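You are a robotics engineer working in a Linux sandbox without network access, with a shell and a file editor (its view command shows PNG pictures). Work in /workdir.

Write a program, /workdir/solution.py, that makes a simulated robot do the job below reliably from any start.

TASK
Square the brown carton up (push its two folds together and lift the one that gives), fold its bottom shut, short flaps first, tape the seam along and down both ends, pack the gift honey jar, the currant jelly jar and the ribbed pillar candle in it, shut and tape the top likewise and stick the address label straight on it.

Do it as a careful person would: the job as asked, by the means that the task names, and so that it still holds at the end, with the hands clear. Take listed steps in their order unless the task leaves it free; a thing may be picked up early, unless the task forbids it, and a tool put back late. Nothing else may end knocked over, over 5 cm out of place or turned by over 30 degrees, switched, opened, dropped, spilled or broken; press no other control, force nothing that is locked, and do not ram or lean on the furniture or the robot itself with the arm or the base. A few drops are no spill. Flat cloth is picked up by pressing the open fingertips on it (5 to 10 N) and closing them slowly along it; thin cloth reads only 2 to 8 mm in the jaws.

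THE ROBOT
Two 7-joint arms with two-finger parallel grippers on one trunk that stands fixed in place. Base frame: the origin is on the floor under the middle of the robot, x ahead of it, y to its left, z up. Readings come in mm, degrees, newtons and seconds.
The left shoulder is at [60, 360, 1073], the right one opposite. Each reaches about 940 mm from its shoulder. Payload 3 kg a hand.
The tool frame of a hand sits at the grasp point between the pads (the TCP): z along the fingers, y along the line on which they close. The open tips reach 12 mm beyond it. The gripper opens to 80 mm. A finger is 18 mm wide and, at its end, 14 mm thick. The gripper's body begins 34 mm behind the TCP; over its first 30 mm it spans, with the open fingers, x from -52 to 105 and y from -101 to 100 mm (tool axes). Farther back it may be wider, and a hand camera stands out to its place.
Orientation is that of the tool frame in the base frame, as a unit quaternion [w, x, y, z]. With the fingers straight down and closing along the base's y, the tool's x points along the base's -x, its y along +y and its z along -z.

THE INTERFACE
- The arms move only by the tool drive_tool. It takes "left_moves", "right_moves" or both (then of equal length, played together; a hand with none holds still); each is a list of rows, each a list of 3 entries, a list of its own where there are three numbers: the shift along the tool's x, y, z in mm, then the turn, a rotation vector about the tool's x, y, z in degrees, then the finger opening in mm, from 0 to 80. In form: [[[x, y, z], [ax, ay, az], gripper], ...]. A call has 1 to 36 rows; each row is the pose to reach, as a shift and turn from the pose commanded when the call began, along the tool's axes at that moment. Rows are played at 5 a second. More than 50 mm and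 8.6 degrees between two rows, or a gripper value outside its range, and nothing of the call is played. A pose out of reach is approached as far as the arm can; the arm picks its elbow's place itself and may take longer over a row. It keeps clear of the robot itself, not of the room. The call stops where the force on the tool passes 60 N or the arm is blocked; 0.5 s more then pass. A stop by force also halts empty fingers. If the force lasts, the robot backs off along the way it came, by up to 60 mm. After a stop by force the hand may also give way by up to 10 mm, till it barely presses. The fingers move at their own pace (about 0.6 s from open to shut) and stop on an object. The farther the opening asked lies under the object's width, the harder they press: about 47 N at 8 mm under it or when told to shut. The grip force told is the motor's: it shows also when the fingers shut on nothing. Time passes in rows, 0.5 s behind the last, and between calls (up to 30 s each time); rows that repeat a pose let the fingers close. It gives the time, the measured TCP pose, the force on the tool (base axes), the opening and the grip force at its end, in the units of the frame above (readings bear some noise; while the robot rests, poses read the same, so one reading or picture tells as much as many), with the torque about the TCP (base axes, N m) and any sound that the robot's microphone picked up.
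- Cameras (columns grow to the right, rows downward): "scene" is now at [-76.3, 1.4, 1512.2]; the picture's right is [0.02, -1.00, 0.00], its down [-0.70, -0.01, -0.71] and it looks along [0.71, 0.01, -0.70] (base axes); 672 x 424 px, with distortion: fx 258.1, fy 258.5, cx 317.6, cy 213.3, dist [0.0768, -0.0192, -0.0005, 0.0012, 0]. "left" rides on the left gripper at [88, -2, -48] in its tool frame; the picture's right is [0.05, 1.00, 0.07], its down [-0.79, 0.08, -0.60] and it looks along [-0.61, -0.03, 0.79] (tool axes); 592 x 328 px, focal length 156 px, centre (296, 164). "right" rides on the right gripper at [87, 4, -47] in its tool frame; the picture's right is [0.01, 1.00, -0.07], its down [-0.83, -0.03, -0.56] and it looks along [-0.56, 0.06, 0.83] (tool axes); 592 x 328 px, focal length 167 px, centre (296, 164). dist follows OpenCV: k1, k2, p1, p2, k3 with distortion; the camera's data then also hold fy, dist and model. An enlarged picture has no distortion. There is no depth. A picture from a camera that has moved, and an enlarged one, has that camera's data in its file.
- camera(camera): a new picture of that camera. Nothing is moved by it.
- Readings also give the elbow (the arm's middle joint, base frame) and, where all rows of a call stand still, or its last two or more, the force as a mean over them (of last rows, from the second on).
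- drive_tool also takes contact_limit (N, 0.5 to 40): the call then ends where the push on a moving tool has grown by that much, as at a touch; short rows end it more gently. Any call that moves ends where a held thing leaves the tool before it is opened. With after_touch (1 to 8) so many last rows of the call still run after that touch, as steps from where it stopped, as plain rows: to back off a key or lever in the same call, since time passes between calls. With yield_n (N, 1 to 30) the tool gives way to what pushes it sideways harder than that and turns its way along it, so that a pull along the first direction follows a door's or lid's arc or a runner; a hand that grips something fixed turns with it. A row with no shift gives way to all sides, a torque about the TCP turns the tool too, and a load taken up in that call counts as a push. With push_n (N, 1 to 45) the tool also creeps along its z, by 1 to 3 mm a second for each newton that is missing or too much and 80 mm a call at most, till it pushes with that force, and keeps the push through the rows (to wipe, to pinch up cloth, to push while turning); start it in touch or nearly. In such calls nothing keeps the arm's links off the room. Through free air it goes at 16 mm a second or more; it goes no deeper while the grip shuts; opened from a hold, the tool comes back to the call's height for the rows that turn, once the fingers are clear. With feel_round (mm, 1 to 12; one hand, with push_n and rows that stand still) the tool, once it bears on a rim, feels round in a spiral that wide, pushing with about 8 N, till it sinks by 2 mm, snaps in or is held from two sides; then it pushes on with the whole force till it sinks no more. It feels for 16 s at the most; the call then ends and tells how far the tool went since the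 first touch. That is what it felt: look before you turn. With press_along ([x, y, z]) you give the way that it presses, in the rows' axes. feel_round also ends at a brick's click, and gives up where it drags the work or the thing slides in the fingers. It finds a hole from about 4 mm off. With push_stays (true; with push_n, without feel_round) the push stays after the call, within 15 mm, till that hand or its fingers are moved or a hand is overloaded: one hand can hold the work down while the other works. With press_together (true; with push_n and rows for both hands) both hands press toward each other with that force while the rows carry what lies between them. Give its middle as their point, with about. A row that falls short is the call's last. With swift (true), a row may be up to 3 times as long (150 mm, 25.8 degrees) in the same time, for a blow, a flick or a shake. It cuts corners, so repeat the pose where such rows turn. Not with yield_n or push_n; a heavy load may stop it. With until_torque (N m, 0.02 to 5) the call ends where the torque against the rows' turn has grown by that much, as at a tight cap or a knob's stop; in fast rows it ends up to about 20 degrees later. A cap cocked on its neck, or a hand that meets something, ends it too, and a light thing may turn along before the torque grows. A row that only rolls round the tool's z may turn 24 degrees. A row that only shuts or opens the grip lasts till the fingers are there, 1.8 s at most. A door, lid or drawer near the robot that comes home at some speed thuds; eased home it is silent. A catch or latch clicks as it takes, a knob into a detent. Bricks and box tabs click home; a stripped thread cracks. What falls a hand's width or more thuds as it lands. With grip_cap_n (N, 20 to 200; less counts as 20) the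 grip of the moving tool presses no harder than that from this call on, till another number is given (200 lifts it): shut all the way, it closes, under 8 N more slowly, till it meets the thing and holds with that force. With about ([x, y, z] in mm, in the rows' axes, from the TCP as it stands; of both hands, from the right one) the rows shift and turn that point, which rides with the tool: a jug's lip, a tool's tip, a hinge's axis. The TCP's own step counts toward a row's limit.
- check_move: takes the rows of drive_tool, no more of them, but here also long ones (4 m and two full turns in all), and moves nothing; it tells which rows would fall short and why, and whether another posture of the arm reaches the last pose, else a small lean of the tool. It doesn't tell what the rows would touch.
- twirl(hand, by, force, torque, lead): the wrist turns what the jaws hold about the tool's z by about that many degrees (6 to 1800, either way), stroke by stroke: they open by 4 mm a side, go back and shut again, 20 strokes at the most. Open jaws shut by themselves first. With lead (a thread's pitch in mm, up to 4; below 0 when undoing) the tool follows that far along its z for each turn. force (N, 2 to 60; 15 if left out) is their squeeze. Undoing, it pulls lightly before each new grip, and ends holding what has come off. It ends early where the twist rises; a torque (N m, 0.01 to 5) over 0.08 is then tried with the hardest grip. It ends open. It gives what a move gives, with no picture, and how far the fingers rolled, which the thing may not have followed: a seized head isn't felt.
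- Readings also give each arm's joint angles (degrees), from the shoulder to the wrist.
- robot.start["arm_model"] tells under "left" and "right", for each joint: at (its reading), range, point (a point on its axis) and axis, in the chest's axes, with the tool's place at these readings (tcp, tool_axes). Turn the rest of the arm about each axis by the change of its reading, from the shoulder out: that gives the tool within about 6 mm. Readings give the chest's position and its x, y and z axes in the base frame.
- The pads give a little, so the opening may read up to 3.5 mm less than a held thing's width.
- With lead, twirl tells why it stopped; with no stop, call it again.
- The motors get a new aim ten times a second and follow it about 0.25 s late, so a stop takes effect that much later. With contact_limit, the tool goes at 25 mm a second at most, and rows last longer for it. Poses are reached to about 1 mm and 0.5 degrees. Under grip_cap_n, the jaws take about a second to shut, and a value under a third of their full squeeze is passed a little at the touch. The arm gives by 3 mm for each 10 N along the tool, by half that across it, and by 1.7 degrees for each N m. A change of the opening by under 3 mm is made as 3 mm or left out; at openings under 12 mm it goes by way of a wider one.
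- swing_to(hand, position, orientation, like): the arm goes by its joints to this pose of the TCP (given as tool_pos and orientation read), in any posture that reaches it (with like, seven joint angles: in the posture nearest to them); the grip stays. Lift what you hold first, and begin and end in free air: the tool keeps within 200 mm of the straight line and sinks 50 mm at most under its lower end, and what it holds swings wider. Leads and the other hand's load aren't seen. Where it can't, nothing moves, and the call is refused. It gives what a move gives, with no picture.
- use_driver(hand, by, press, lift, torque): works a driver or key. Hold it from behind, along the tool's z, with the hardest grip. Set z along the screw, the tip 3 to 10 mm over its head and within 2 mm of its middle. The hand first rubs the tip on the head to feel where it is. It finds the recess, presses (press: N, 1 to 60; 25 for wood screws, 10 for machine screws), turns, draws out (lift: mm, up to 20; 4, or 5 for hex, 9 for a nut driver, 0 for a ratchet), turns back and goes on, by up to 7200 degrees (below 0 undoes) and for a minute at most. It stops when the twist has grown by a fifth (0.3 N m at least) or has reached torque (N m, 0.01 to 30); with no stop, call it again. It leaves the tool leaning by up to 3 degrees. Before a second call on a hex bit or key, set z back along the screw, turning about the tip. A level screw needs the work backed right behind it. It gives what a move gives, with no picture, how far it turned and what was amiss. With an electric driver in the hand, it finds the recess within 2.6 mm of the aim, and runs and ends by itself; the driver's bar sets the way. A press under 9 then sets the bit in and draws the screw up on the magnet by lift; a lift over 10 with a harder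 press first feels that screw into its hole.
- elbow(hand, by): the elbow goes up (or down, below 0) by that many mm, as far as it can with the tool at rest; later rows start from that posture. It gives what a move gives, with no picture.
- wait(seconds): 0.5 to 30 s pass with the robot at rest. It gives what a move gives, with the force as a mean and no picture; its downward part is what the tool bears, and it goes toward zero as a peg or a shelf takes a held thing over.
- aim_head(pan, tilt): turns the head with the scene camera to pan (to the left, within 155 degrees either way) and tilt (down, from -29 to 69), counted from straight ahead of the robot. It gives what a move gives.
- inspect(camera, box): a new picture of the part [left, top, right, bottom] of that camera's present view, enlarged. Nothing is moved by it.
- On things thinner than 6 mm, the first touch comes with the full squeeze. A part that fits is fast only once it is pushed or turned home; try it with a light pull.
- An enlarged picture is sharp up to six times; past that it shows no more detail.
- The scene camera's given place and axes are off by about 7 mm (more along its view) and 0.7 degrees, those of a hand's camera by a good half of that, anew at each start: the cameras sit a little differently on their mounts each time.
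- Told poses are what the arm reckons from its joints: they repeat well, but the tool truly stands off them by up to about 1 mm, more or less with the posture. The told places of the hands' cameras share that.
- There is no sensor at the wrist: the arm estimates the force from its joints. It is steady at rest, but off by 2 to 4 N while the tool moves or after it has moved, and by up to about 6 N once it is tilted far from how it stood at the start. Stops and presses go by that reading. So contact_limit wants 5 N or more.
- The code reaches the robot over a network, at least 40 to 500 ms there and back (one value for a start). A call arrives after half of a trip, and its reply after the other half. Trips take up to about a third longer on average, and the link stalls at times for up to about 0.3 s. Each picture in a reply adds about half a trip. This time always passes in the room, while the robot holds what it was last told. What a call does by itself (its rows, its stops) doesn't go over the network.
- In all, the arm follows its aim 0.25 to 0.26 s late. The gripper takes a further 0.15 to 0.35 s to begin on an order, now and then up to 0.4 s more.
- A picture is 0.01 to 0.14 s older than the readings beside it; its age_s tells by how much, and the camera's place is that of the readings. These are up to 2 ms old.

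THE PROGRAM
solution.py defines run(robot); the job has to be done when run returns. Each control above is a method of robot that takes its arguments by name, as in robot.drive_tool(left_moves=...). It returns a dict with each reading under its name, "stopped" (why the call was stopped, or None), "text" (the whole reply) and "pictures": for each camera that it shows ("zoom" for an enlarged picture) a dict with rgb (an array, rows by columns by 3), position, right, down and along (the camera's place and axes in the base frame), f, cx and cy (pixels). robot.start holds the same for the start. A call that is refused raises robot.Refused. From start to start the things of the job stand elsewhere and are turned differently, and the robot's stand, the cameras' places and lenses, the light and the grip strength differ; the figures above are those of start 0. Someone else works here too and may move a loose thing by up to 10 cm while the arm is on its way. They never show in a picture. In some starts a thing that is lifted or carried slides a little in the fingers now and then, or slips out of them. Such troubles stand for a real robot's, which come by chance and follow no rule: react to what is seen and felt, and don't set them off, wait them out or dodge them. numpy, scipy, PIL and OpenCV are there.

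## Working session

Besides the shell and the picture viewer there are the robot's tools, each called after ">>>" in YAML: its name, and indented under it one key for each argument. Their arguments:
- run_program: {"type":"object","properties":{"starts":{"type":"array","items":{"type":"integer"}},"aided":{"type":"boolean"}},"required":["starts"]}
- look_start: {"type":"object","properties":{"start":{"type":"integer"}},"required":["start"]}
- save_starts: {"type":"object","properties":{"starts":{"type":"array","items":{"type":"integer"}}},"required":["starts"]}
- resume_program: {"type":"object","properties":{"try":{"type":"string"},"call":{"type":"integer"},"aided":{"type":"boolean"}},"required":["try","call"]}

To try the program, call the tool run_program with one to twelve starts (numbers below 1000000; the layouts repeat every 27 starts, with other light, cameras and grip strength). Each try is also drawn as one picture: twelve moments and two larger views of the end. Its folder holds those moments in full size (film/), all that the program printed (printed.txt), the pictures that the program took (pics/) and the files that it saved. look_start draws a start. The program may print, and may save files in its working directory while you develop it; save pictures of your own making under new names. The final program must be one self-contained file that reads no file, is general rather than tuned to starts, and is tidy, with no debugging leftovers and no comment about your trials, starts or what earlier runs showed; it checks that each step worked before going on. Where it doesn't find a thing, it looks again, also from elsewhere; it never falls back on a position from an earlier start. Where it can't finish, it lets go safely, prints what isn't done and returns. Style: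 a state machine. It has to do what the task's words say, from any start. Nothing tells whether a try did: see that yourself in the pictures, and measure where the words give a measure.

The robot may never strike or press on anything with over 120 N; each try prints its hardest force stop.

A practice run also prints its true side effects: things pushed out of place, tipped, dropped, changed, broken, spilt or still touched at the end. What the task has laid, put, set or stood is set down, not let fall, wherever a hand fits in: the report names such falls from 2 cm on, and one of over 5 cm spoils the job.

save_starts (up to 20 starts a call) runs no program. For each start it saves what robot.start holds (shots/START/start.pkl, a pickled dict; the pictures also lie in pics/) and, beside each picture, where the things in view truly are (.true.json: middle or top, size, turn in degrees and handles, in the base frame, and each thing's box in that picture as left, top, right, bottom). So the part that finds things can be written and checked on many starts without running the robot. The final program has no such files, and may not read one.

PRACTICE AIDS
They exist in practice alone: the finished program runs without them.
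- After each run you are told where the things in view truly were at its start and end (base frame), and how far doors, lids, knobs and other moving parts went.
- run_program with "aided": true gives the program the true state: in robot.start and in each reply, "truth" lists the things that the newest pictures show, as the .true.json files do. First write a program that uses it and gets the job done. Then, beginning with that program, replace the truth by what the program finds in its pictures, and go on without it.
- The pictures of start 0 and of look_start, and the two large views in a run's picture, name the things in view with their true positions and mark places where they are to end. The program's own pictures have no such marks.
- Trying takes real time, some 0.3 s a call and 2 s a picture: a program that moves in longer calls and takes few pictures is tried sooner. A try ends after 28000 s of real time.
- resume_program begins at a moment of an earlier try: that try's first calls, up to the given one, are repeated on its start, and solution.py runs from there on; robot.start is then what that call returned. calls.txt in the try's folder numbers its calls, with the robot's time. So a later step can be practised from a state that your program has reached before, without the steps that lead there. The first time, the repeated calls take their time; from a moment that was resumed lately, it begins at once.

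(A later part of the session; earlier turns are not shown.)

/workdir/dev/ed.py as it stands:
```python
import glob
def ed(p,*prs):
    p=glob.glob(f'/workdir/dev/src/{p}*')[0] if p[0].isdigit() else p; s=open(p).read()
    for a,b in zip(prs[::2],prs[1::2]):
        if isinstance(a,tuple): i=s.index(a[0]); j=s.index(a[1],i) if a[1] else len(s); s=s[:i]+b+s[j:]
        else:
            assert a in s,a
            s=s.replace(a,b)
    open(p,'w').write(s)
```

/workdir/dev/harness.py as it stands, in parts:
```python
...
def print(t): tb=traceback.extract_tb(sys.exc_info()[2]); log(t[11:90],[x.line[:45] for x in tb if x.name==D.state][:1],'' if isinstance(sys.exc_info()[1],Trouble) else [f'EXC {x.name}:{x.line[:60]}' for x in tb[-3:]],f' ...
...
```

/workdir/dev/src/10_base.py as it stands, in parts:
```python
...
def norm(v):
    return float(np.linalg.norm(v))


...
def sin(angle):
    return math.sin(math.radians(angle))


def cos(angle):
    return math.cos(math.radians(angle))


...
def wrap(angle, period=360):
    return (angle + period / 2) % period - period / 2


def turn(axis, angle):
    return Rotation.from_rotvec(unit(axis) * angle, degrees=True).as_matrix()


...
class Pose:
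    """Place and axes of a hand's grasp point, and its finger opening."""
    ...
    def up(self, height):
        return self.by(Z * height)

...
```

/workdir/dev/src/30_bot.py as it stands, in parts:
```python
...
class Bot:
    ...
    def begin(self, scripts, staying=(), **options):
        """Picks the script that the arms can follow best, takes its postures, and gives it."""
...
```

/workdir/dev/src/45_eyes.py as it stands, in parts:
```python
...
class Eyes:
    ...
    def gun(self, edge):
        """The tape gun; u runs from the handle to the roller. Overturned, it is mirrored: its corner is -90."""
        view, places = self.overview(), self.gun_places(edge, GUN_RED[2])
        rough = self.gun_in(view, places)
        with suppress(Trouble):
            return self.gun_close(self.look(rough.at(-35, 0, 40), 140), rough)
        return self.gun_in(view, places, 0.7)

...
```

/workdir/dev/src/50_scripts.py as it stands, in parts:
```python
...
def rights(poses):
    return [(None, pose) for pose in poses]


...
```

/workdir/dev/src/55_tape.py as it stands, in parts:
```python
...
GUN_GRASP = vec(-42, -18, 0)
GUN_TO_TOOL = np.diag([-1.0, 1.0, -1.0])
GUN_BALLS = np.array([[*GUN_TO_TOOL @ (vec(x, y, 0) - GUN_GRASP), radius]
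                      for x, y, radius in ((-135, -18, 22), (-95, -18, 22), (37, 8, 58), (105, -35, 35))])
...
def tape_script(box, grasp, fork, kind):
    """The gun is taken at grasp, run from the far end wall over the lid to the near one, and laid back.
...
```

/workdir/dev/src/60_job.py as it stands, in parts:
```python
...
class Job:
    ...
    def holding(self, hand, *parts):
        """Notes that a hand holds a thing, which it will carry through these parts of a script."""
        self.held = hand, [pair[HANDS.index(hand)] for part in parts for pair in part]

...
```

View /workdir/runs/151_start481766/film.png

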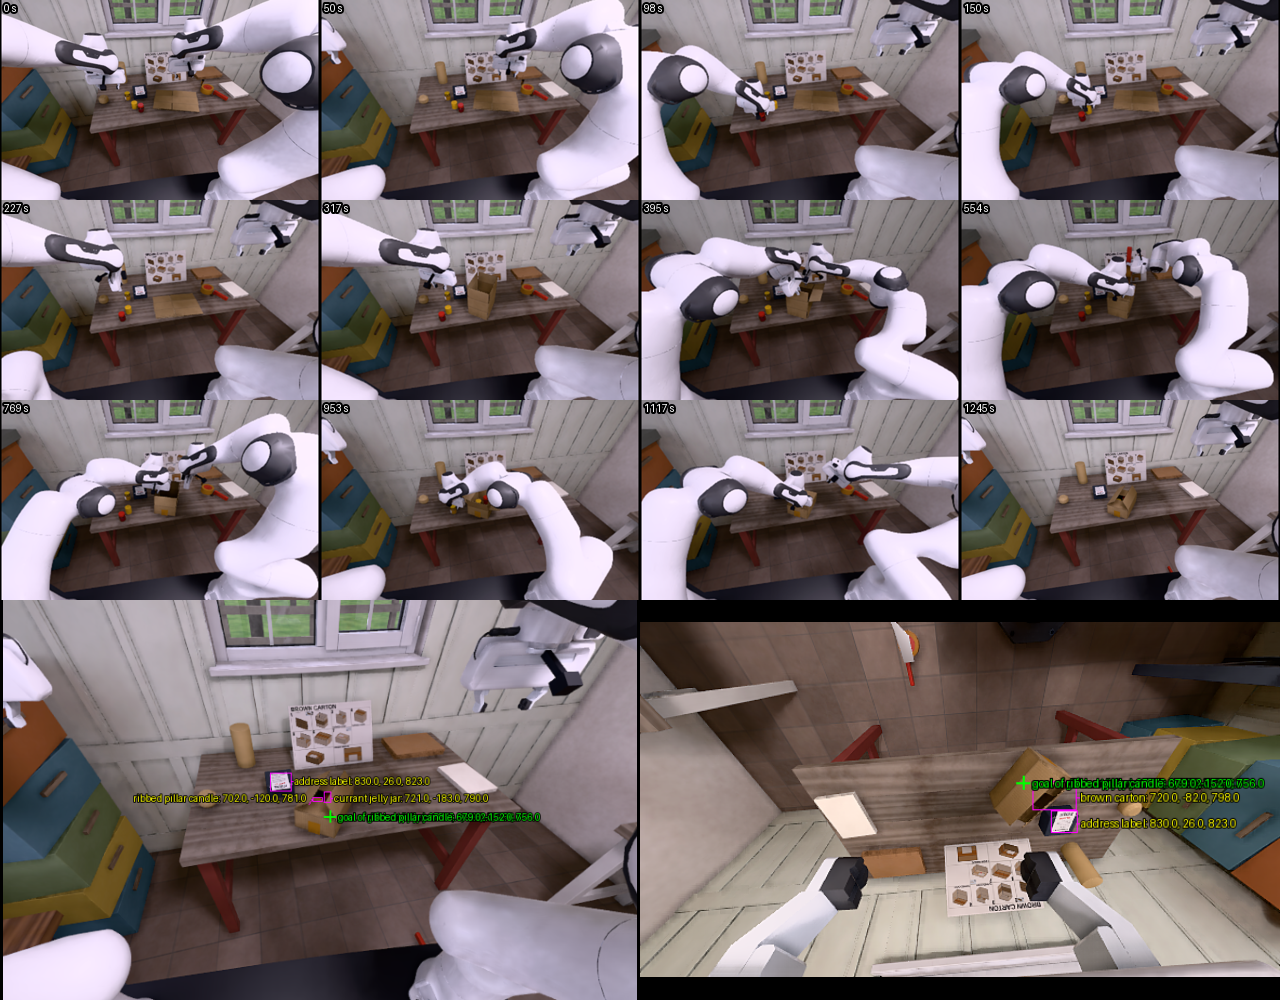

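```bash
cd /workdir/dev; sed -n '/def hold_shut/,/def check_tape/p' src/60_job.py | awk '/def turn_over|def find_side_up|def bend_back/{p=1} /# -----/{p=0} !p'; R=../runs/151_start481766; awk '$2>1095' $R/calls.txt | cut -c1-22 | sed 's/ s / /' | tr '\n' ';'; ls $R/pics | grep png | tail -22 | tr '\n' ' '; sed -n '/^def gun_pose/,$p' src/5*gun*.py src/55*.py 2>/dev/null | head -150; ls src
```

```text
    def hold_shut(self):
        """Takes hold of flaps that a first try at taping keeps nearly shut."""
        bot, fork = self.bot, fork_pose(self.box, 90, 36)
        script = bot.begin([{"approach": lefts([fork.up(60)]), "fork": lefts([fork.up(-4)]),
                             "later": lefts([brace_pose(self.box, 0)])}])
        bot.both(script["approach"])
        bot.gently(script["fork"])
        bot.bear("left", 18)
        self.holds_flaps = True
        return "find_gun"

    # ------------------------------------------------------------ states: tape

    def find_gun(self):
        """Looks for the gun; once taken, it has to lie again as it did."""
        try:
            self.gun = gun = self.eyes.seek("right", self.eyes.gun, self.layout.edge)
        except Trouble:
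            if self.gun_home:
                return "tip_gun"
            raise
        home = self.gun_home or gun
        if gun.corner != home.corner or norm(gun.c - home.c) > 22 or abs(wrap(gun.yaw - home.yaw)) > 13:
            far_back = self.layout.inside(gun.at(GUN_BUTT)) > 350
            return "draw_gun" if far_back or self.butt_is_hemmed_in else "return_gun"
        self.gun_home = None
        return "fetch_gun" if self.holds_flaps else "check_tape"

    def beside_carton(self, scripts):
        """Those scripts in which the right hand keeps off the carton, with the left hand staying where it is."""
        return [{"stay": lefts([self.bot.aim["left"]]), **script} for script in scripts
                if clearance(hand_balls(script), self.carton_balls()) > 5]

    def draw_by_roll(self, strokes, yaw, trail=0):
        scripts = [draw_script("right", Box(start, yaw), Box(end, yaw), spin, 0, lean, trail)
                   for (start, end), lean, spin in product(strokes, (0, 25), (180, 140, 220, 90, 270, 0))]
        script = self.bot.begin(self.beside_carton(scripts), staying=["left"], avoid=self.carton_balls())
        self.bot.both(script["approach"], hold=2)
        self.draw("right", script, "tape gun")

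    def tip_gun(self):
        """Tips over a gun that has fallen on edge; onto its proper side, if there is room for it there."""
        gun = self.eyes.seek("right", self.eyes.gun_on_edge, self.layout.edge)
        strokes = [[gun.at(-8, side * across, EDGEWISE_TOP[2]) for across in (8, 90)] for side in (-1, 1)
                   if self.layout.inside(place := gun.at(0, side * 85)) > 30
                   and room(self.carton_balls(), goods_posts([place]))[0] > 20]
        self.draw_by_roll(strokes, gun.yaw, trail=20)
        return "find_gun"

    def draw_gun(self):
        """Draws a stray gun, whose butt the hand cannot get at, toward the open table."""
        self.butt_is_hemmed_in = False
        roll = self.gun.at(*GUN_HUB)
        goal = vec(BENCH[0], self.box.c[1] - 430 + 60 * max(0, self.gun.u[1]), roll[2])
        goal += self.layout.edge.u * (110 - self.layout.inside(goal))
        self.draw_by_roll([(roll, roll + unit(goal - roll) * min(140, norm(goal - roll)))], self.gun.yaw)
        return "find_gun"

    def return_gun(self):
        bot, toward = self.bot, np.sign((self.gun.c[:2] - SHOULDERS["right"]) @ self.gun.v[:2])
        for lean, roll in product((GOOD_LEAN, 0, -25), toward * vec(0, 12, 22, -12, -22)):
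            scripts = self.beside_carton([return_script(self.gun, self.gun_home, lean, roll, side, way)
                                          for side in (0, 1) for way in (0, 1)])
            if bot.can_follow(scripts, staying=["left"], avoid=self.carton_balls()):
                break
        else:
            return "draw_gun"
        script = bot.begin(scripts, staying=["left"], avoid=self.carton_balls())
        self.butt_is_hemmed_in = True
        bot.both(script["approach"])
        bot.reach(script["reach"], leeway=10)
        bot.jaws("right", 0, grip_cap_n=20)
        require(abs(bot.gap("right") - 26) < 9, "the gun's handle is not in the jaws")
        self.butt_is_hemmed_in = False
        self.holding("right", script["lay"][::-1], script["carry"][::-1])
        bot.both(script["lift"], step=15, hold=3)
        bot.both(script["carry"], step=20, angle=5, hold=3)
        bot.reach(script["lay"], 20, 15)
        self.held = None
        bot.jaws("right", 40)
        bot.both(script["leave"], step=20)
        bot.park("right")
        return "find_gun"

    def fetch_gun(self):
        bot, eyes, gun = self.bot, self.eyes, self.gun
        grasp = Pose(gun.at(*GUN_GRASP[:2], 28), turn(Z, gun.yaw) @ GUN_TO_TOOL, 0)
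        self.taping = script = bot.begin([tape_script(self.box, grasp, bot.aim["left"], kind) for kind in (0, 1, -1)],
                                         staying=["left"], loads={"right": GUN_BALLS})
        bot.go("right", script["approach"][0][1], hold=1)
        with suppress(Trouble):
            self.gun = eyes.gun_near(gun, "right")
        if self.has_moved(gun.c, self.gun.c, 12):
            bot.park("right")
            return "find_gun"
        self.gun_home = gun
        bot.both(script["approach"][1:])
        bot.reach(script["reach"])
        bot.jaws("right", 0, grip_cap_n=200)
        require(abs(bot.gap("right") - 21) < 5, "the gun's handle is not in the jaws")
        self.holding("right", script["lift"], script["bring"])
        bot.both(script["lift"], step=20)
        bot.both(script["bring"], step=30, hold=2)
        require(eyes.gun_slide() < 9, "the gun has slid toward the fingertips")
        return "tape"

    def tape(self):
        bot, script, run = self.bot, self.taping, TapeRun(self.bot, self.box)
        self.holds_flaps = False
        bot.bear("left", run.HOLD)
        bot.both(script["true up"], step=10, hold=2)
        bot.both(script["rise"], step=20)
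        run.land(50, -60, 70)
        lay = rights([pose.by(pose.R[:, 0] * run.slid) for _, pose in script["lay"]])
        self.holding("right", lay, script["back"][::-1])
        require(run.slid < 38, "the gun has slid far out of the jaws")
        run.climb()
        run.land(96, 0, 40)
        run.roll_to(70)
        bot.both(script["change"][:-1], step=20, hold=1)
        bot.settle("left")
        bot.go("left", script["change"][-1][0].up(-3), step=8, hold=2)
        bot.bear("left", run.HOLD)
        run.roll_to(-95)
        run.descend()
        run.cut()
        bot.both(script["back"], step=30)
        bot.both(lay, step=20, hold=2)
        self.set_down("right", 30)
        bot.move(left=[bot.aim["left"].up(70)], right=[bot.aim["right"].up(110)], step=20)
        bot.park()
        return "find_gun"

    def check_tape(self):
470 1099.4 drive_too;471 1100.9 drive_too;472 1102.3 drive_too;473 1105.3 drive_too;474 1111.7 drive_too;475 1113.3 drive_too;476 1114.7 drive_too;477 1117.0 drive_too;478 1118.2 drive_too;479 1122.4 swing_to;480 1122.7 inspect;481 1123.2 inspect;482 1123.8 inspect;483 1124.4 inspect;484 1126.9 drive_too;485 1128.9 swing_to;486 1131.3 drive_too;487 1131.5 inspect;488 1133.4 drive_too;489 1136.4 drive_too;490 1138.7 drive_too;491 1140.9 drive_too;492 1142.7 wait;493 1144.8 drive_too;494 1147.4 drive_too;495 1149.5 drive_too;496 1151.5 swing_to;497 1151.8 inspect;498 1152.4 inspect;499 1155.3 drive_too;500 1158.0 swing_to;501 1160.5 drive_too;502 1163.5 drive_too;503 1167.3 drive_too;504 1172.7 drive_too;505 1180.2 drive_too;506 1189.3 drive_too;507 1191.1 wait;508 1193.2 drive_too;509 1194.4 drive_too;510 1196.2 drive_too;511 1198.8 swing_to;512 1199.0 inspect;513 1201.6 drive_too;514 1201.8 inspect;515 1203.9 drive_too;516 1204.2 inspect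;517 1206.7 drive_too;518 1206.9 inspect;519 1209.1 drive_too;520 1210.8 wait;521 1211.8 drive_too;522 1212.0 inspect;523 1214.5 drive_too;524 1214.8 inspect;525 1216.9 drive_too;526 1217.1 inspect;527 1219.6 drive_too;528 1219.9 inspect;529 1222.0 drive_too;530 1223.8 wait;531 1224.7 drive_too;532 1225.0 inspect;533 1227.5 drive_too;534 1227.7 inspect;535 1229.8 drive_too;536 1230.1 inspect;537 1232.6 drive_too;538 1232.9 inspect;539 1235.0 drive_too;540 1236.7 wait;541 1237.7 drive_too;542 1240.2 drive_too;543 1242.6 drive_too;544 1244.7 swing_to;474_zoom.png 478_zoom.png 509_zoom.png 533_zoom.png 534_zoom.png 535_zoom.png 536_zoom.png 540_zoom.png 550_zoom.png 551_zoom.png 566_zoom.png 568_zoom.png 570_zoom.png 572_zoom.png 576_zoom.png 578_zoom.png 580_zoom.png 582_zoom.png 586_zoom.png 588_zoom.png 590_zoom.png 592_zoom.png def gun_pose(roller, travel, pitch, wind=0.0, slid=0.0):
    """The right hand that holds the gun's roller at a point, its handle pitched ahead from upright.

    The wrist is rolled on by wind; slid is how far the handle has come out of the jaws.
    """
    x = -Z * cos(pitch) - travel * sin(pitch)
    y = -travel * cos(pitch) + Z * sin(pitch)
    gun = np.column_stack([x, y, np.cross(x, y)])
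    return Pose(roller + gun @ (GUN_GRASP - ROLLER - X * slid), gun @ GUN_TO_TOOL @ turn(Z, wind), 0)


def brace_pose(box, kind):
    """The left hand pressing on the far long flap, clear of the gun's way."""
    point = box.at(-20, 56, LID)
    if kind == 0:
        return Pose.touching(point, axes(leaning(box.v, 28), x=box.v), (FINGER_HALF_WIDTH, 0, FINGER_END), 50)
    return pusher(point, box.v, 30, kind, 40)


def tape_script(box, grasp, fork, kind):
    """The gun is taken at grasp, run from the far end wall over the lid to the near one, and laid back.

    In a weak grip it sags as it is lifted; pressing its side against the carton's trues it up again.
    """
    def gun(along, up, pitch=OVER_LID, across=0.0, wind=0.0):
        return gun_pose(box.at(along, across, LID + up), -box.u, pitch, wind)

    brace, lifted, beside = brace_pose(box, kind), grasp.up(150), -HALF_WIDTH - GUN_HALF_THICKNESS
    aside, ahead = gun(50, -40, across=-225), Pose(vec(705, -540, lifted.p[2]), GUN_TO_TOOL, 0)
    return {"approach": [(fork, lifted.jaws(64)), (None, grasp.up(45).jaws(64))],
            "reach": rights([grasp.jaws(64)]),
            "lift": rights([grasp.up(40), lifted]),
            "bring": rights([ahead, aside]),
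            "true up": rights([gun(40, -50, across=beside + 2)]),
            "rise": rights([gun(40, -50, across=beside - 10), gun(50, 70, across=beside - 10)]),
            "start": rights([gun(AT_WALL + 20, -TAPE_DOWN, UP_WALL, wind=30), gun(AT_WALL, 30, UP_WALL), gun(70, 12)]),
            "change": lefts([fork.up(45), fork.up(60).by(box.v * 90), brace.up(45), brace]),
            "finish": rights([gun(0, 12), *(gun(-AT_WALL - 10, 14, pitch) for pitch in (OVER_LID, 33, 60, DOWN_WALL)),
                              gun(-AT_WALL, -TAPE_DOWN, DOWN_WALL), gun(-AT_WALL - 25, -TAPE_DOWN, 30)]),
            "back": rights([gun(-AT_WALL - 25, 60, 30), gun(-60, 70, 20, -130), aside.up(70), ahead, lifted]),
            "lay": rights([grasp.up(15)])}


def return_script(gun, home, lean, roll, side, way):
    """The right hand lifts a stray gun lightly by its butt, so that it dangles, and lays it down at home.

    The hand leans back from the roller by lean and sideways by roll; side picks where its camera is, and way
    how it turns. Half a turn more, made between two good leans, brings an overturned gun onto its proper side.
    """
    def hand(gun, along, up, yaw, tilt):
        point = gun.at(along, GUN_HANDLE[1], GUN_HANDLE[2] + up)
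        return Pose.touching(point, tilt @ axes(-Z, x=heading(yaw)), 3 * Z, 0)

    flips = gun.corner != home.corner and lean >= GOOD_LEAN
    home = home if flips else replace(home, corner=gun.corner)
    yaw, spin = gun.yaw + 180 * side, (home.yaw - gun.yaw + 180 * flips) % 360 - 360 * way
    grasp = hand(gun, GUN_BUTT + 22, 0, yaw, turn(gun.u, roll) @ turn(gun.v, -lean))
    before = grasp.by(-grasp.R[:, 2] * 45).jaws(66)
    midway = Pose(vec(600, -560, gun.c[2] + 480), axes(-Z, x=heading(yaw + spin / 2)), 0)
    laying = [hand(home, along, up, yaw + spin, turn(home.v, -GOOD_LEAN)) for along, up in
              [(30, 320), *((30 - 286 * cos(a), 286 * sin(a)) for a in (90, 80, 70, 60, 45)), (GUN_BUTT, 60),
               (GUN_BUTT + 7, -1)]]
    return {"approach": rights([before.up(120), before]),
            "reach": rights([grasp.jaws(66)]),
            "lift": rights([grasp.up(20), grasp.up(290)]),
            "carry": rights([grasp.up(450).toward(midway, 0.3), midway, laying[0]]),
            "lay": rights(laying[1:]),
            "leave": rights([laying[-1].by(Z * 80 - home.u * 40).jaws(40)])}


def peek_script(box, lean):
    """The right hand holds its camera beyond the far end wall."""
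    peek = Pose(box.at(125, 0, LID + 32), axes(leaning(box.u, lean), x=box.u), 80)
    return {"peek": rights([peek.by(Z * 60 - box.u * 40), peek])}


class TapeRun:
    """One pass of the gun's roller up the far end wall, along the seam and down the near end wall.

    Places are those of the roller's axle: along u from the carton's middle, and up from its lid.
    """
    FAR_PUSH, LID_PUSH, NEAR_PUSH, HOLD = 6.5, 11.0, 8.5, 27.0

    def __init__(self, bot, box):
        self.bot, self.box = bot, box
        self.slid = self.wind = self.along = 0.0
        self.sink = 2.0
        self.tare = np.zeros(3)
        self.unwinds = False

    def go(self, *places, across=0.0, step=10):
        """Takes the roller through places (along, up, pitch)."""
        poses = [gun_pose(self.box.at(along, across, LID + up), -self.box.u, pitch, self.wind, self.slid)
                 for along, up, pitch in places]
        self.bot.go("right", *poses, step=step, angle=5, hold=2)
        self.unwinds |= "heard: rip" in self.bot.now["text"]

    def missing(self, push, outward):
        return push - (self.bot.force("right") - self.tare) @ outward

    def feel(self, by, what):
        """Moves the roller till it touches and tells how far. The stop ends the left hand's push, so renews that."""
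        start, holding = self.bot.pose("right").p, self.bot.aim["left"]
        require(self.bot.touch("right", by), f"the gun's roller does not find {what}")
        self.bot.go("left", holding, step=3, hold=2)
        self.bot.bear("left", self.HOLD)
        return norm(self.bot.pose("right").p - start)

    def land(self, along, across, up):
        """Feels for the lid from above, which tells how far the gun has slid out of the jaws."""
        self.along = along
        self.go((along, up, OVER_LID), across=across, step=20)
        self.tare, depth = self.bot.force("right"), 0
        for _ in range(4):
            farther = self.feel(-Z * (up + 20 - depth), "the lid")
            depth += farther
            if farther < 1.5 or self.missing(2.5, Z) < 0:
                break
        self.slid += up - ROLLER_RADIUS - depth

    def climb(self):
        """The wrist's roll presses the roller on the far wall. That prises weak jaws apart, so it goes by torque."""
        bot = self.bot
        self.go((self.along, 40, OVER_LID), across=-60)
        self.go((AT_WALL + 15, 40, UP_WALL), (AT_WALL + 15, -TAPE_DOWN, UP_WALL), step=25)
        self.go((AT_WALL + 8, -TAPE_DOWN, UP_WALL))
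        tare, width = bot.torque("right"), bot.gap("right")
        wanted = self.FAR_PUSH * (ROLLER[0] - GUN_GRASP[0]) / 1000
        self.wind = 2.2 * wanted
        for up in np.linspace(-TAPE_DOWN, 0, 3, endpoint=False):
            while True:
                self.go((AT_WALL, up, UP_WALL), step=6)
                missing = wanted - (tare - bot.torque("right")) @ self.box.v
                prised = bot.gap("right") > width + 1
                if missing < 0.2 or self.wind > 26:
                    break
                require(prised or self.wind < 12, "the gun's roller does not find the far wall")
                self.wind += 7 if prised else max(1, 2 * missing)
        self.go((AT_WALL, 0, UP_WALL), step=6)
        self.wind = 0.0
        self.go((AT_WALL, 0, UP_WALL), (AT_WALL + 8, 0, UP_WALL), (AT_WALL + 5, 30, UP_WALL))
        require(self.unwinds, "no tape is heard to come off the roll")

    def roll_to(self, end):
        for self.along in (self.along, *np.linspace(self.along, end, math.ceil((self.along - end) / 35) + 1)):
            self.go((self.along, ROLLER_RADIUS - self.sink, OVER_LID))
            self.sink += np.clip(0.18 * self.missing(self.LID_PUSH, Z), -3, 3)

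    def descend(self):
        """The gun points at the near wall, so that the push runs along its handle."""
10_base.py
20_arm.py
30_bot.py
35_things.py
40_vision.py
45_eyes.py
50_scripts.py
55_tape.py
57_label.py
58_room.py
60_job.py
```

```bash
cd /workdir/dev; P=../runs/151_start481766/pics; Q=../runs/151_start672390; python mont.py -c 3 -w 480 $P/536_zoom.png $P/551_zoom.png $P/550_zoom.png; sed -n '/def reach/,/def /p;/def gently/,/def /p' src/30_bot.py; grep -n "^GUN_BUTT\|^GUN_HANDLE\|^GUN_HUB\|GUN_BUTT *[,=]" src/35_things.py src/4*.py | head
cat > ../solution.py <<'E'
import numpy as np
def run(robot):
    s=robot.start
    print({k:s[k] for k in s if k.startswith('right_') and 'joint' not in k})
    o=robot.camera(camera='scene'); print([t for t in (o['truth'] if isinstance(o['truth'],list) else o['truth']['things']) if 'gun' in t['name']])
    robot.inspect(camera='scene',box=[340,40,620,280]); robot.camera(camera='right')
E
```

```text
/workdir/runs/151_start55871 (1440, 301) ['536_zoom.png', '551_zoom.png', '550_zoom.png']
    def gently(self, pairs, limit=26):
        """Plays pairs slowly, and gives up where a hand meets more resistance than limit."""
        if self.both(pairs, step=10, hold=2, contact_limit=limit):
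            raise Trouble("a hand met something in its way")

    def reach(self, pairs, limit=9, leeway=4):
    def reach(self, pairs, limit=9, leeway=4):
        """Plays pairs slowly up to a touch, and gives up where that comes more than leeway short of their end."""
        self.both(pairs, step=10, hold=2, contact_limit=limit)
        require(all(norm(goal.p - self.aim[hand].p) < leeway for hand, goal in zip(HANDS, pairs[-1]) if goal),
                "a hand met something in its way")

    def shift(self, hand, by, **options):
src/35_things.py:68:GUN_HUB, GUN_RED, GUN_HANDLE, GUN_BUTT = (37, 8, 53), (37, 35, 53), (-88, -18, 29), -152.0
```

View /tmp/m.png

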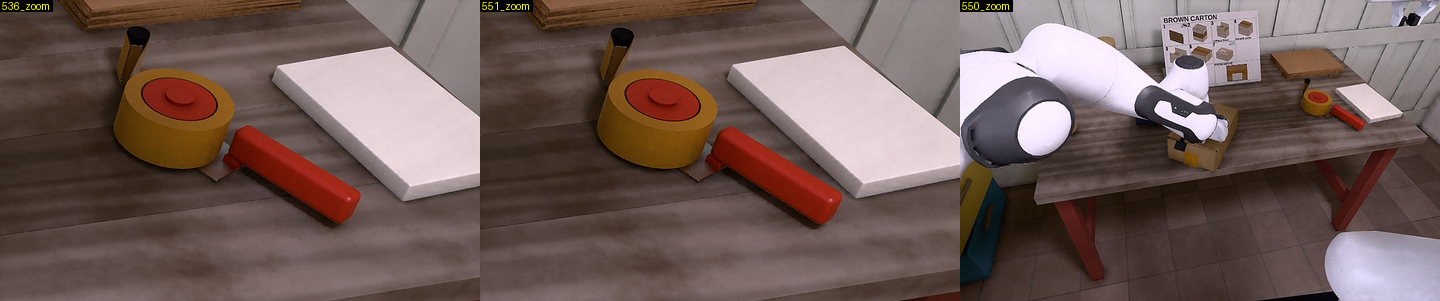

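>>> resume_program:
  try: "151_start481766"
  call: 505
  aided: true

```text
start 481766: the program ran to its end; ended at 1182 s after 3 calls; force stops 0; side effects: parcel back top is still touched; parcel front top is still touched; parcel gun is still touched; picture: runs/152_start481766/film.png
truly, at the start (base frame, mm): brown carton middle [770.0, -205.0, 750.0], turned -103.0 degrees; gift honey jar middle [814.0, 135.0, 783.0], turned 177.0 degrees; brown carton inside top [729.0, -196.0, 831.0], turned -103.0 degrees; currant jelly jar middle [656.0, 23.0, 783.0], turned 64.0 degrees; ribbed pillar candle middle [703.0, 75.0, 778.0], turned -101.0 degrees; address label middle [830.0, 26.0, 823.0], turned -85.0 degrees; brown carton back bottom flap middle [648.0, -341.0, 759.0], turned to 0.0 degrees (shut 90.0, open 0.0); brown carton right bottom flap middle [645.0, -372.0, 752.0], turned to -0.0 degrees (shut 90.0, open 0.0); brown carton front bottom flap middle [684.0, -185.0, 750.0], turned to 0.0 degrees (shut 90.0, open 0.0); parcel string ball middle [796.0, 331.0, 778.0], turned -116.0 degrees; brown carton left bottom flap middle [694.0, -157.0, 756.0], turned to 0.0 degrees (shut 90.0, open 0.0); brown carton back wall middle [735.0, -361.0, 759.0], turned to 178.0 degrees (shut 90.0, open 0.0); brown carton left wall middle [777.0, -176.0, 756.0], turned to 2.0 degrees (shut 90.0, open 0.0); label feeder middle [856.0, 28.0, 785.0], turned -85.0 degrees; brown carton back top flap middle [821.0, -381.0, 759.0], turned to 0.0 degrees (shut 90.0, open 0.0)
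truly, at the end (base frame, mm): brown carton middle [720.0, -82.0, 798.0], turned -30.0 degrees; gift honey jar middle [636.0, -137.0, 790.0], turned 176.0 degrees; brown carton inside top [679.0, -152.0, 756.0], turned -30.0 degrees; currant jelly jar middle [721.0, -183.0, 790.0], turned 67.0 degrees; ribbed pillar candle middle [702.0, -120.0, 781.0], turned -101.0 degrees; address label middle [830.0, 26.0, 823.0], turned -85.0 degrees; brown carton left top flap middle [620.0, -117.0, 842.0], turned to 89.7 degrees (shut 90.0, open 0.0); brown carton left wall middle [584.0, -98.0, 798.0], turned to 88.3 degrees (shut 90.0, open 0.0); brown carton front top flap middle [699.0, -117.0, 847.0], turned to 88.7 degrees (shut 90.0, open 0.0); brown carton back top flap middle [663.0, -191.0, 847.0], turned to 88.3 degrees (shut 90.0, open 0.0); brown carton left bottom flap middle [620.0, -117.0, 753.0], turned to 89.7 degrees (shut 90.0, open 0.0); brown carton back wall middle [642.0, -226.0, 798.0], turned to 91.7 degrees (shut 90.0, open 0.0); brown carton front bottom flap middle [699.0, -117.0, 750.0], turned to 90.0 degrees (shut 90.0, open 0.0); brown carton back bottom flap middle [663.0, -191.0, 750.0], turned to 90.0 degrees (shut 90.0, open 0.0); red tape gun middle [887.0, -590.0, 971.0], turned 27.0 degrees; brown carton right top flap middle [742.0, -190.0, 842.0], turned to 89.7 degrees (shut 90.0, open 0.0)
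truly, parts that move: brown carton back bottom flap turns from 90 (shut) to 0 (open) degrees: 0 at the start, -4.3 to 90.3 on the way, 90 at the end; brown carton right bottom flap turns from 90 (shut) to 0 (open) degrees: -0 at the start, -0 to 116.2 on the way, 89.7 at the end; brown carton front bottom flap turns from 90 (shut) to 0 (open) degrees: 0 at the start, -133.8 to 90.3 on the way, 90 at the end; brown carton left bottom flap turns from 90 (shut) to 0 (open) degrees: 0 at the start, -0.5 to 117.3 on the way, 89.7 at the end; brown carton back wall turns from 90 (shut) to 0 (open) degrees: 178 at the start, 45 to 178 on the way, 91.7 at the end; brown carton left wall turns from 90 (shut) to 0 (open) degrees: 2 at the start, 2 to 135 on the way, 88.3 at the end; brown carton back top flap turns from 90 (shut) to 0 (open) degrees: 0 at the start, -133.8 to 90.3 on the way, 88.3 at the end; brown carton front top flap turns from 90 (shut) to 0 (open) degrees: 0 at the start, -100 to 90.3 on the way, 88.7 at the end
{'right_tool_pos': [849.4, -628.8, 1099.8], 'right_orientation': [0.27, -0.228, 0.933, 0.065], 'right_force': [0.8, -1.2, -5.0], 'right_mean force': [0.62, -1.05, -4.76], 'right_torque': [0.11, 0.47, 0.26], 'right_finger_gap': 22.0, 'right_grasp_force': 20.5, 'right_elbow': [328.1, -464.0, 1228.0]}
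[{'name': 'red tape gun', 'centre': [887.0, -590.0, 971.0], 'size': [307.0, 125.0, 58.0], 'yaw': 27.0, 'tilt': 66, 'foot_top_z': [819.0, 1123.0], 'handles': [[861.0, -623.0, 1056.0]]}]
```

```bash
cd /workdir/dev; cat src/*.py > ../solution.py; P=../runs/152_start481766/pics; python mont.py -c 2 -w 640 $(ls $P/*zoom.png | tail -1) $(ls $P/*right.png | tail -1); grep -n "gun_home\|layout.gun\|self.gun\b" src/5*.py src/60_job.py | cut -c1-150; grep -n "gun" src/58_room.py; grep -l "return_gun" ../runs/1[2-5]*/printed.txt ../runs/1[2-5]*/log.txt 2>/dev/null | while read f; do echo $f $(grep -c "^=return_gun" $f) $(grep -c "return_gun: stopped" $f) $(grep "return_gun: stopped" $f | grep -o "row [0-9]*\|script.\"[a-z]*" | tr '\n' ' '); done | cut -c9-
```

```text
/workdir/runs/152_start481766 (1280, 401) ['562_zoom.png', '563_right.png']
src/60_job.py:33:        self.held = self.handled = self.gun_home = None
src/60_job.py:626:            self.gun = gun = self.eyes.seek("right", self.eyes.gun, self.layout.edge)
src/60_job.py:628:            if self.gun_home:
src/60_job.py:631:        home = self.gun_home or gun
src/60_job.py:635:        self.gun_home = None
src/60_job.py:662:        roll = self.gun.at(*GUN_HUB)
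src/60_job.py:663:        goal = vec(BENCH[0], self.box.c[1] - 430 + 60 * max(0, self.gun.u[1]), roll[2])
src/60_job.py:665:        self.draw_by_roll([(roll, roll + unit(goal - roll) * min(140, norm(goal - roll)))], self.gun.yaw)
src/60_job.py:669:        bot, toward = self.bot, np.sign((self.gun.c[:2] - SHOULDERS["right"]) @ self.gun.v[:2])
src/60_job.py:671:            scripts = self.beside_carton([return_script(self.gun, self.gun_home, lean, roll, side, way)
src/60_job.py:695:        bot, eyes, gun = self.bot, self.eyes, self.gun
src/60_job.py:701:            self.gun = eyes.gun_near(gun, "right")
src/60_job.py:702:        if self.has_moved(gun.c, self.gun.c, 12):
src/60_job.py:705:        self.gun_home = gun
54:    """Finds room for the work between the table's edge, the label's feeder, the tape gun and the string."""
56:    def __init__(self, edge, label, gun, ball):
61:        self.fixtures = np.array(feeder + [[*gun.at(along, across, 54), radius] for along, across, radius in parts])
131_start23/printed.txt 0 0
131_start25/printed.txt 0 1 row 3
135_start809780/printed.txt 0 0
149_start162857/printed.txt 0 2 row 18 row 15
151_start481766/printed.txt 0 1 row 21
124_start196/log.txt 1 0
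127_start198/log.txt 6 0
127_start204/log.txt 7 0
127_start205/log.txt 2 0
127_start218/log.txt 2 0
127_start220/log.txt 3 0
128_start198/log.txt 1 0
129_start205/log.txt 3 1 row 11 script["approach
130_start222/log.txt 3 0
134_start238/log.txt 4 1 row 7 script["carry
144_start17/log.txt 2 0
144_start23/log.txt 3 0
145_start23/log.txt 1 0
146_start356975/log.txt 3 0
147_start356975/log.txt 1 0
```

View /tmp/m.png

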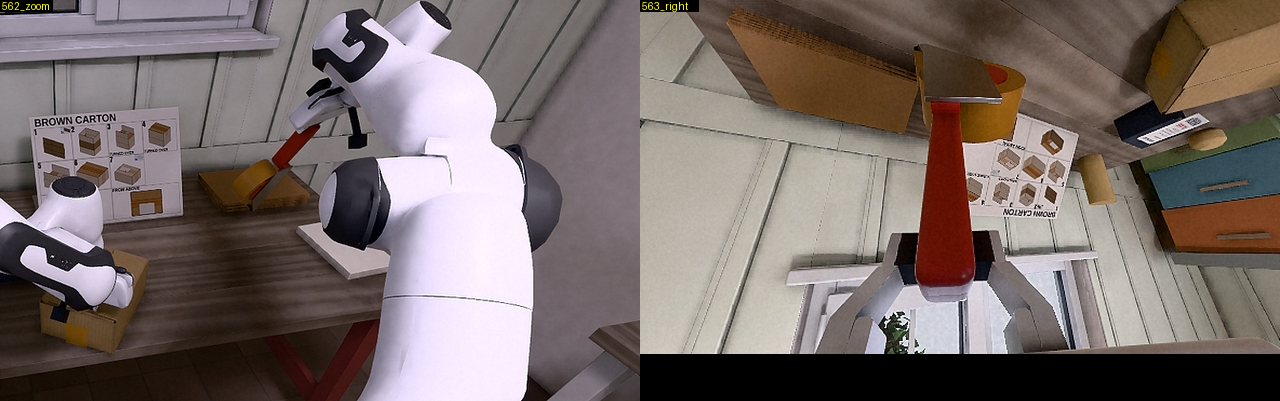

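```bash
cd /workdir/dev; cat > ../solution.py <<'E'
import numpy as np
from scipy.spatial.transform import Rotation
def run(robot):
    s=robot.start; w,x,y,z=s['right_orientation']; R=Rotation.from_quat([x,y,z,w]).as_matrix()
    u=np.array([np.cos(np.radians(27)),np.sin(np.radians(27)),0]); Z=np.array([0,0,1.])
    K=np.array([(30,320)]+[(30-286*np.cos(np.radians(a)),286*np.sin(np.radians(a))) for a in(90,80,70,60,45)]+[(-152,60)])
    P=[]
    for a,b in zip(K,K[1:]):
        n=int(np.ceil(np.linalg.norm(b-a)/10)); P+=[a+(b-a)*(i+1)/n for i in range(n)]
    at=K[0]; i=0
    for n in (12,3,2,2,2,2,2,3,3):
        rows=[[list(R.T@(u*(p-at)[0]+Z*(p-at)[1])),[0,0,0],0] for p in P[i:i+n]]; i+=n; at=P[i-1]
        o=robot.drive_tool(right_moves=rows,contact_limit=20)
        c=robot.camera(camera='right'); g=[t for t in (c['truth'] if isinstance(c['truth'],list) else c['truth']['things']) if 'gun' in t['name']]
        print(i,o['right_tool_pos'],o['right_force'],o['right_torque'],o['right_finger_gap'],(o['stopped'] or '')[:60],[(t['tilt'],t['foot_top_z'],round(np.linalg.norm(np.array(t['handles'][0])-o['right_tool_pos']))) for t in g])
        if o['stopped']: break
E
```

```text
(no output)
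```

>>> resume_program:
  try: "151_start481766"
  call: 505
  aided: true

```text
start 481766: the program ran to its end; ended at 1203 s after 18 calls; force stops 0; side effects: parcel back top is still touched; parcel front top is still touched; parcel gun is still touched; picture: runs/153_start481766/film.png
truly, at the start (base frame, mm): brown carton middle [770.0, -205.0, 750.0], turned -103.0 degrees; gift honey jar middle [814.0, 135.0, 783.0], turned 177.0 degrees; brown carton inside top [729.0, -196.0, 831.0], turned -103.0 degrees; currant jelly jar middle [656.0, 23.0, 783.0], turned 64.0 degrees; ribbed pillar candle middle [703.0, 75.0, 778.0], turned -101.0 degrees; address label middle [830.0, 26.0, 823.0], turned -85.0 degrees; brown carton back bottom flap middle [648.0, -341.0, 759.0], turned to 0.0 degrees (shut 90.0, open 0.0); brown carton right bottom flap middle [645.0, -372.0, 752.0], turned to -0.0 degrees (shut 90.0, open 0.0); brown carton front bottom flap middle [684.0, -185.0, 750.0], turned to 0.0 degrees (shut 90.0, open 0.0); parcel string ball middle [796.0, 331.0, 778.0], turned -116.0 degrees; brown carton left bottom flap middle [694.0, -157.0, 756.0], turned to 0.0 degrees (shut 90.0, open 0.0); brown carton back wall middle [735.0, -361.0, 759.0], turned to 178.0 degrees (shut 90.0, open 0.0); brown carton left wall middle [777.0, -176.0, 756.0], turned to 2.0 degrees (shut 90.0, open 0.0); label feeder middle [856.0, 28.0, 785.0], turned -85.0 degrees; brown carton back top flap middle [821.0, -381.0, 759.0], turned to 0.0 degrees (shut 90.0, open 0.0)
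truly, at the end (base frame, mm): 
truly, parts that move: brown carton back bottom flap turns from 90 (shut) to 0 (open) degrees: 0 at the start, 0 to 0 on the way, 0 at the end; brown carton right bottom flap turns from 90 (shut) to 0 (open) degrees: -0 at the start, -0 to -0 on the way, -0 at the end; brown carton front bottom flap turns from 90 (shut) to 0 (open) degrees: 0 at the start, 0 to 0 on the way, 0 at the end; brown carton left bottom flap turns from 90 (shut) to 0 (open) degrees: 0 at the start, 0 to 0 on the way, 0 at the end; brown carton back wall turns from 90 (shut) to 0 (open) degrees: 178 at the start, 178 to 178 on the way, 178 at the end; brown carton left wall turns from 90 (shut) to 0 (open) degrees: 2 at the start, 2 to 2 on the way, 2 at the end; brown carton back top flap turns from 90 (shut) to 0 (open) degrees: 0 at the start, 0 to 0 on the way, 0 at the end
12 [779.5, -664.2, 1054.2] [0.5, -2.2, -5.3] [0.14, 0.36, 0.23] 22.0  []
15 [753.9, -677.1, 1044.8] [1.6, -1.8, -4.9] [0.19, 0.31, 0.34] 22.0  []
17 [738.9, -685.0, 1036.1] [0.8, -2.7, -4.5] [0.17, 0.37, 0.33] 22.0  []
19 [722.0, -693.7, 1028.5] [1.5, -1.2, -4.0] [0.11, 0.59, 0.3] 22.0  []
21 [708.3, -701.2, 1020.4] [0.5, -1.8, 3.3] [0.31, -0.1, 0.4] 22.0  []
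23 [695.0, -708.3, 1011.2] [-0.3, -1.8, 5.9] [0.14, -0.05, 0.37] 22.0  []
25 [682.1, -714.6, 998.7] [-0.6, -1.4, 5.3] [0.08, 0.01, 0.24] 22.0  []
28 [670.0, -720.8, 974.8] [-0.8, -0.6, 2.9] [-0.15, -0.14, 0.15] 22.0  []
31 [673.4, -718.4, 946.3] [0.6, -1.8, 0.5] [0.11, 0.07, 0.22] 22.0  []
```

```bash
cd /workdir/dev; cat src/*.py > ../solution.py; grep -B5 " wait" ../runs/149_start162857/calls.txt | cut -c1-20 | sed 's/ s / /' | tr '\n' ';'
```

```text
191 470.1 inspect;192 472.2 drive_to;193 475.2 drive_to;194 477.9 drive_to;195 480.6 drive_to;196 482.5 wait;--;204 498.2 swing_to;205 501.2 drive_to;206 504.3 drive_to;207 508.6 drive_to;208 513.5 drive_to;209 515.4 wait;--;235 594.5 drive_to;236 597.6 drive_to;237 600.3 drive_to;238 602.7 drive_to;239 609.1 drive_to;240 611.0 wait;--;248 631.3 swing_to;249 633.9 drive_to;250 637.0 drive_to;251 641.5 drive_to;252 645.6 drive_to;253 647.5 wait;
```

```bash
cd /workdir/dev; cat > e1.py <<'E'
from ed import ed
ed('55','''def tape_script(box, grasp, fork, kind):
    """The gun is taken at grasp, run from the far end wall over the lid to the near one, and laid back.
''','''def tape_script(box, found, home, fork, kind):
    """The gun is taken as it was found, run from the far end wall over the lid to the near one, and laid at home.
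''','''    brace, lifted, beside = brace_pose''','''    grasp, laid = (Pose(at.at(*GUN_GRASP[:2], 28), turn(Z, at.yaw) @ GUN_TO_TOOL, 0) for at in (found, home))
    brace, lifted, beside = brace_pose''',
'''aside.up(70), ahead, lifted]),
            "lay": rights([grasp.up(15)])}''','''aside.up(70), ahead, laid.up(150)]),
            "lay": rights([laid.up(15)])}''')
ed('60','''self.holds_flaps = self.butt_is_hemmed_in = False''','''self.holds_flaps = self.handle_is_awkward = self.butt_is_hemmed_in = False''',
'''        """Looks for the gun; once taken, it has to lie again as it did."""''',
'''        """Looks for the gun. After use it has to lie again as it did; before, near enough to be taken as usual."""''',
'''        if gun.corner != home.corner or norm(gun.c - home.c) > 22 or abs(wrap(gun.yaw - home.yaw)) > 13:
''','''        leeway, turning = (80, 28) if self.holds_flaps and not self.handle_is_awkward else (22, 13)
        if gun.corner != home.corner or norm(gun.c - home.c) > leeway or abs(wrap(gun.yaw - home.yaw)) > turning:
''','''        self.gun_home = None
        return "fetch_gun" if self.holds_flaps else "check_tape"
''','''        if self.holds_flaps:
            return "fetch_gun"
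        self.gun_home = None
        return "check_tape"
''','''        grasp = Pose(gun.at(*GUN_GRASP[:2], 28), turn(Z, gun.yaw) @ GUN_TO_TOOL, 0)
        self.taping = script = bot.begin([tape_script(self.box, grasp, bot.aim["left"], kind) for kind in (0, 1, -1)],
                                         staying=["left"], loads={"right": GUN_BALLS})
''','''        self.handle_is_awkward = True
        scripts = [tape_script(self.box, gun, self.gun_home or gun, bot.aim["left"], kind) for kind in (0, 1, -1)]
        self.taping = script = bot.begin(scripts, staying=["left"], loads={"right": GUN_BALLS})
''','''        self.gun_home = gun
''','''        self.gun_home = self.gun_home or gun
''','''        self.holding("right", script["lift"], script["bring"])
''','''        self.handle_is_awkward = False
        self.holding("right", script["lift"], script["bring"])
''')
E
python e1.py; grep -n "tape_script" src/*.py | cut -c1-80; cat src/*.py > ../solution.py; python lint.py 20; cat x_slide.txt; sed -n '/def begin/,/def /p' src/30_bot.py
python - <<'E'
import glob,json,os
from PIL import Image
import numpy as np
d='/workdir/runs/151_start672390/pics/'
F=sorted(glob.glob(d+'*_zoom.png')); N=[int(f[-12:-9]) for f in F]
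# the pictures after each long gap (a taping pass)
out=[]
for i in range(1,len(N)):
    if N[i]-N[i-1]>50: out+=F[i+4:i+6]
os.system('python mont.py -c 3 -w 480 '+' '.join(out[::2]+out[1::2]))
E
```

```text
src/55_tape.py:38:def tape_script(box, found, home, fork, kind):
src/60_job.py:700:        scripts = [tape_script(self.box, gun, self.gun_home or
[]
_call2=Bot.call
def call2(s,name,**k):
    o=_call2(s,name,**k)
    if D.state in('tape','fetch_gun') and 'truth' in o:
        t=o['truth']; t=t.get('things',t) if isinstance(t,dict) else t
        for x in t:
            if 'gun' in x['name']:
                P=s.pose('right'); h=vec(*x['handles'][0]); c=vec(*x['centre'])
                _tr.write(f"      gun c {fmt(P.R.T@(c-P.p))} h {fmt(P.R.T@(h-P.p))} tilt {x['tilt']}\n")
    return o
Bot.call=call2
_gs=Eyes.gun_slide
def gs(s):
    r=None
    try: r=_gs(s); return r
    finally:
        x=D.truth.get('red tape gun'); P=s.bot.pose('right')
        log('slide:',r and round(r,1), x and f"c {fmt(P.R.T@(vec(*x['centre'])-P.p))} h {fmt(P.R.T@(vec(*x['handles'][0])-P.p))}", s.bot.now['right_grasp_force'])
Eyes.gun_slide=gs
def chk(s):
    s.bot.call('wait',seconds=0.5); s.bot.settle('right'); s.holding('right',s.taping['lift'],s.taping['bring'])
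    require(s.eyes.gun_slide() < 9, "the gun has slid toward the fingertips"); return 'end'
Job.chk=chk; AGAIN['chk']='find_gun'
    def begin(self, scripts, staying=(), **options):
        """Picks the script that the arms can follow best, takes its postures, and gives it."""
        plan = self.plan([lanes(script) for script in scripts], staying, **options)
        if plan.margin < 0:
            raise Trouble("the arms cannot reach the work")
        for hand, path in plan.paths.items():
            if hand not in staying:
                self.swing(hand, path[0], plan.postures[hand])
        return scripts[plan.choice]

    def park(self, *hands):
/workdir/runs/153_start481766 (1440, 602) ['291_zoom.png', '382_zoom.png', '669_zoom.png', '292_zoom.png', '383_zoom.png', '670_zoom.png']
```

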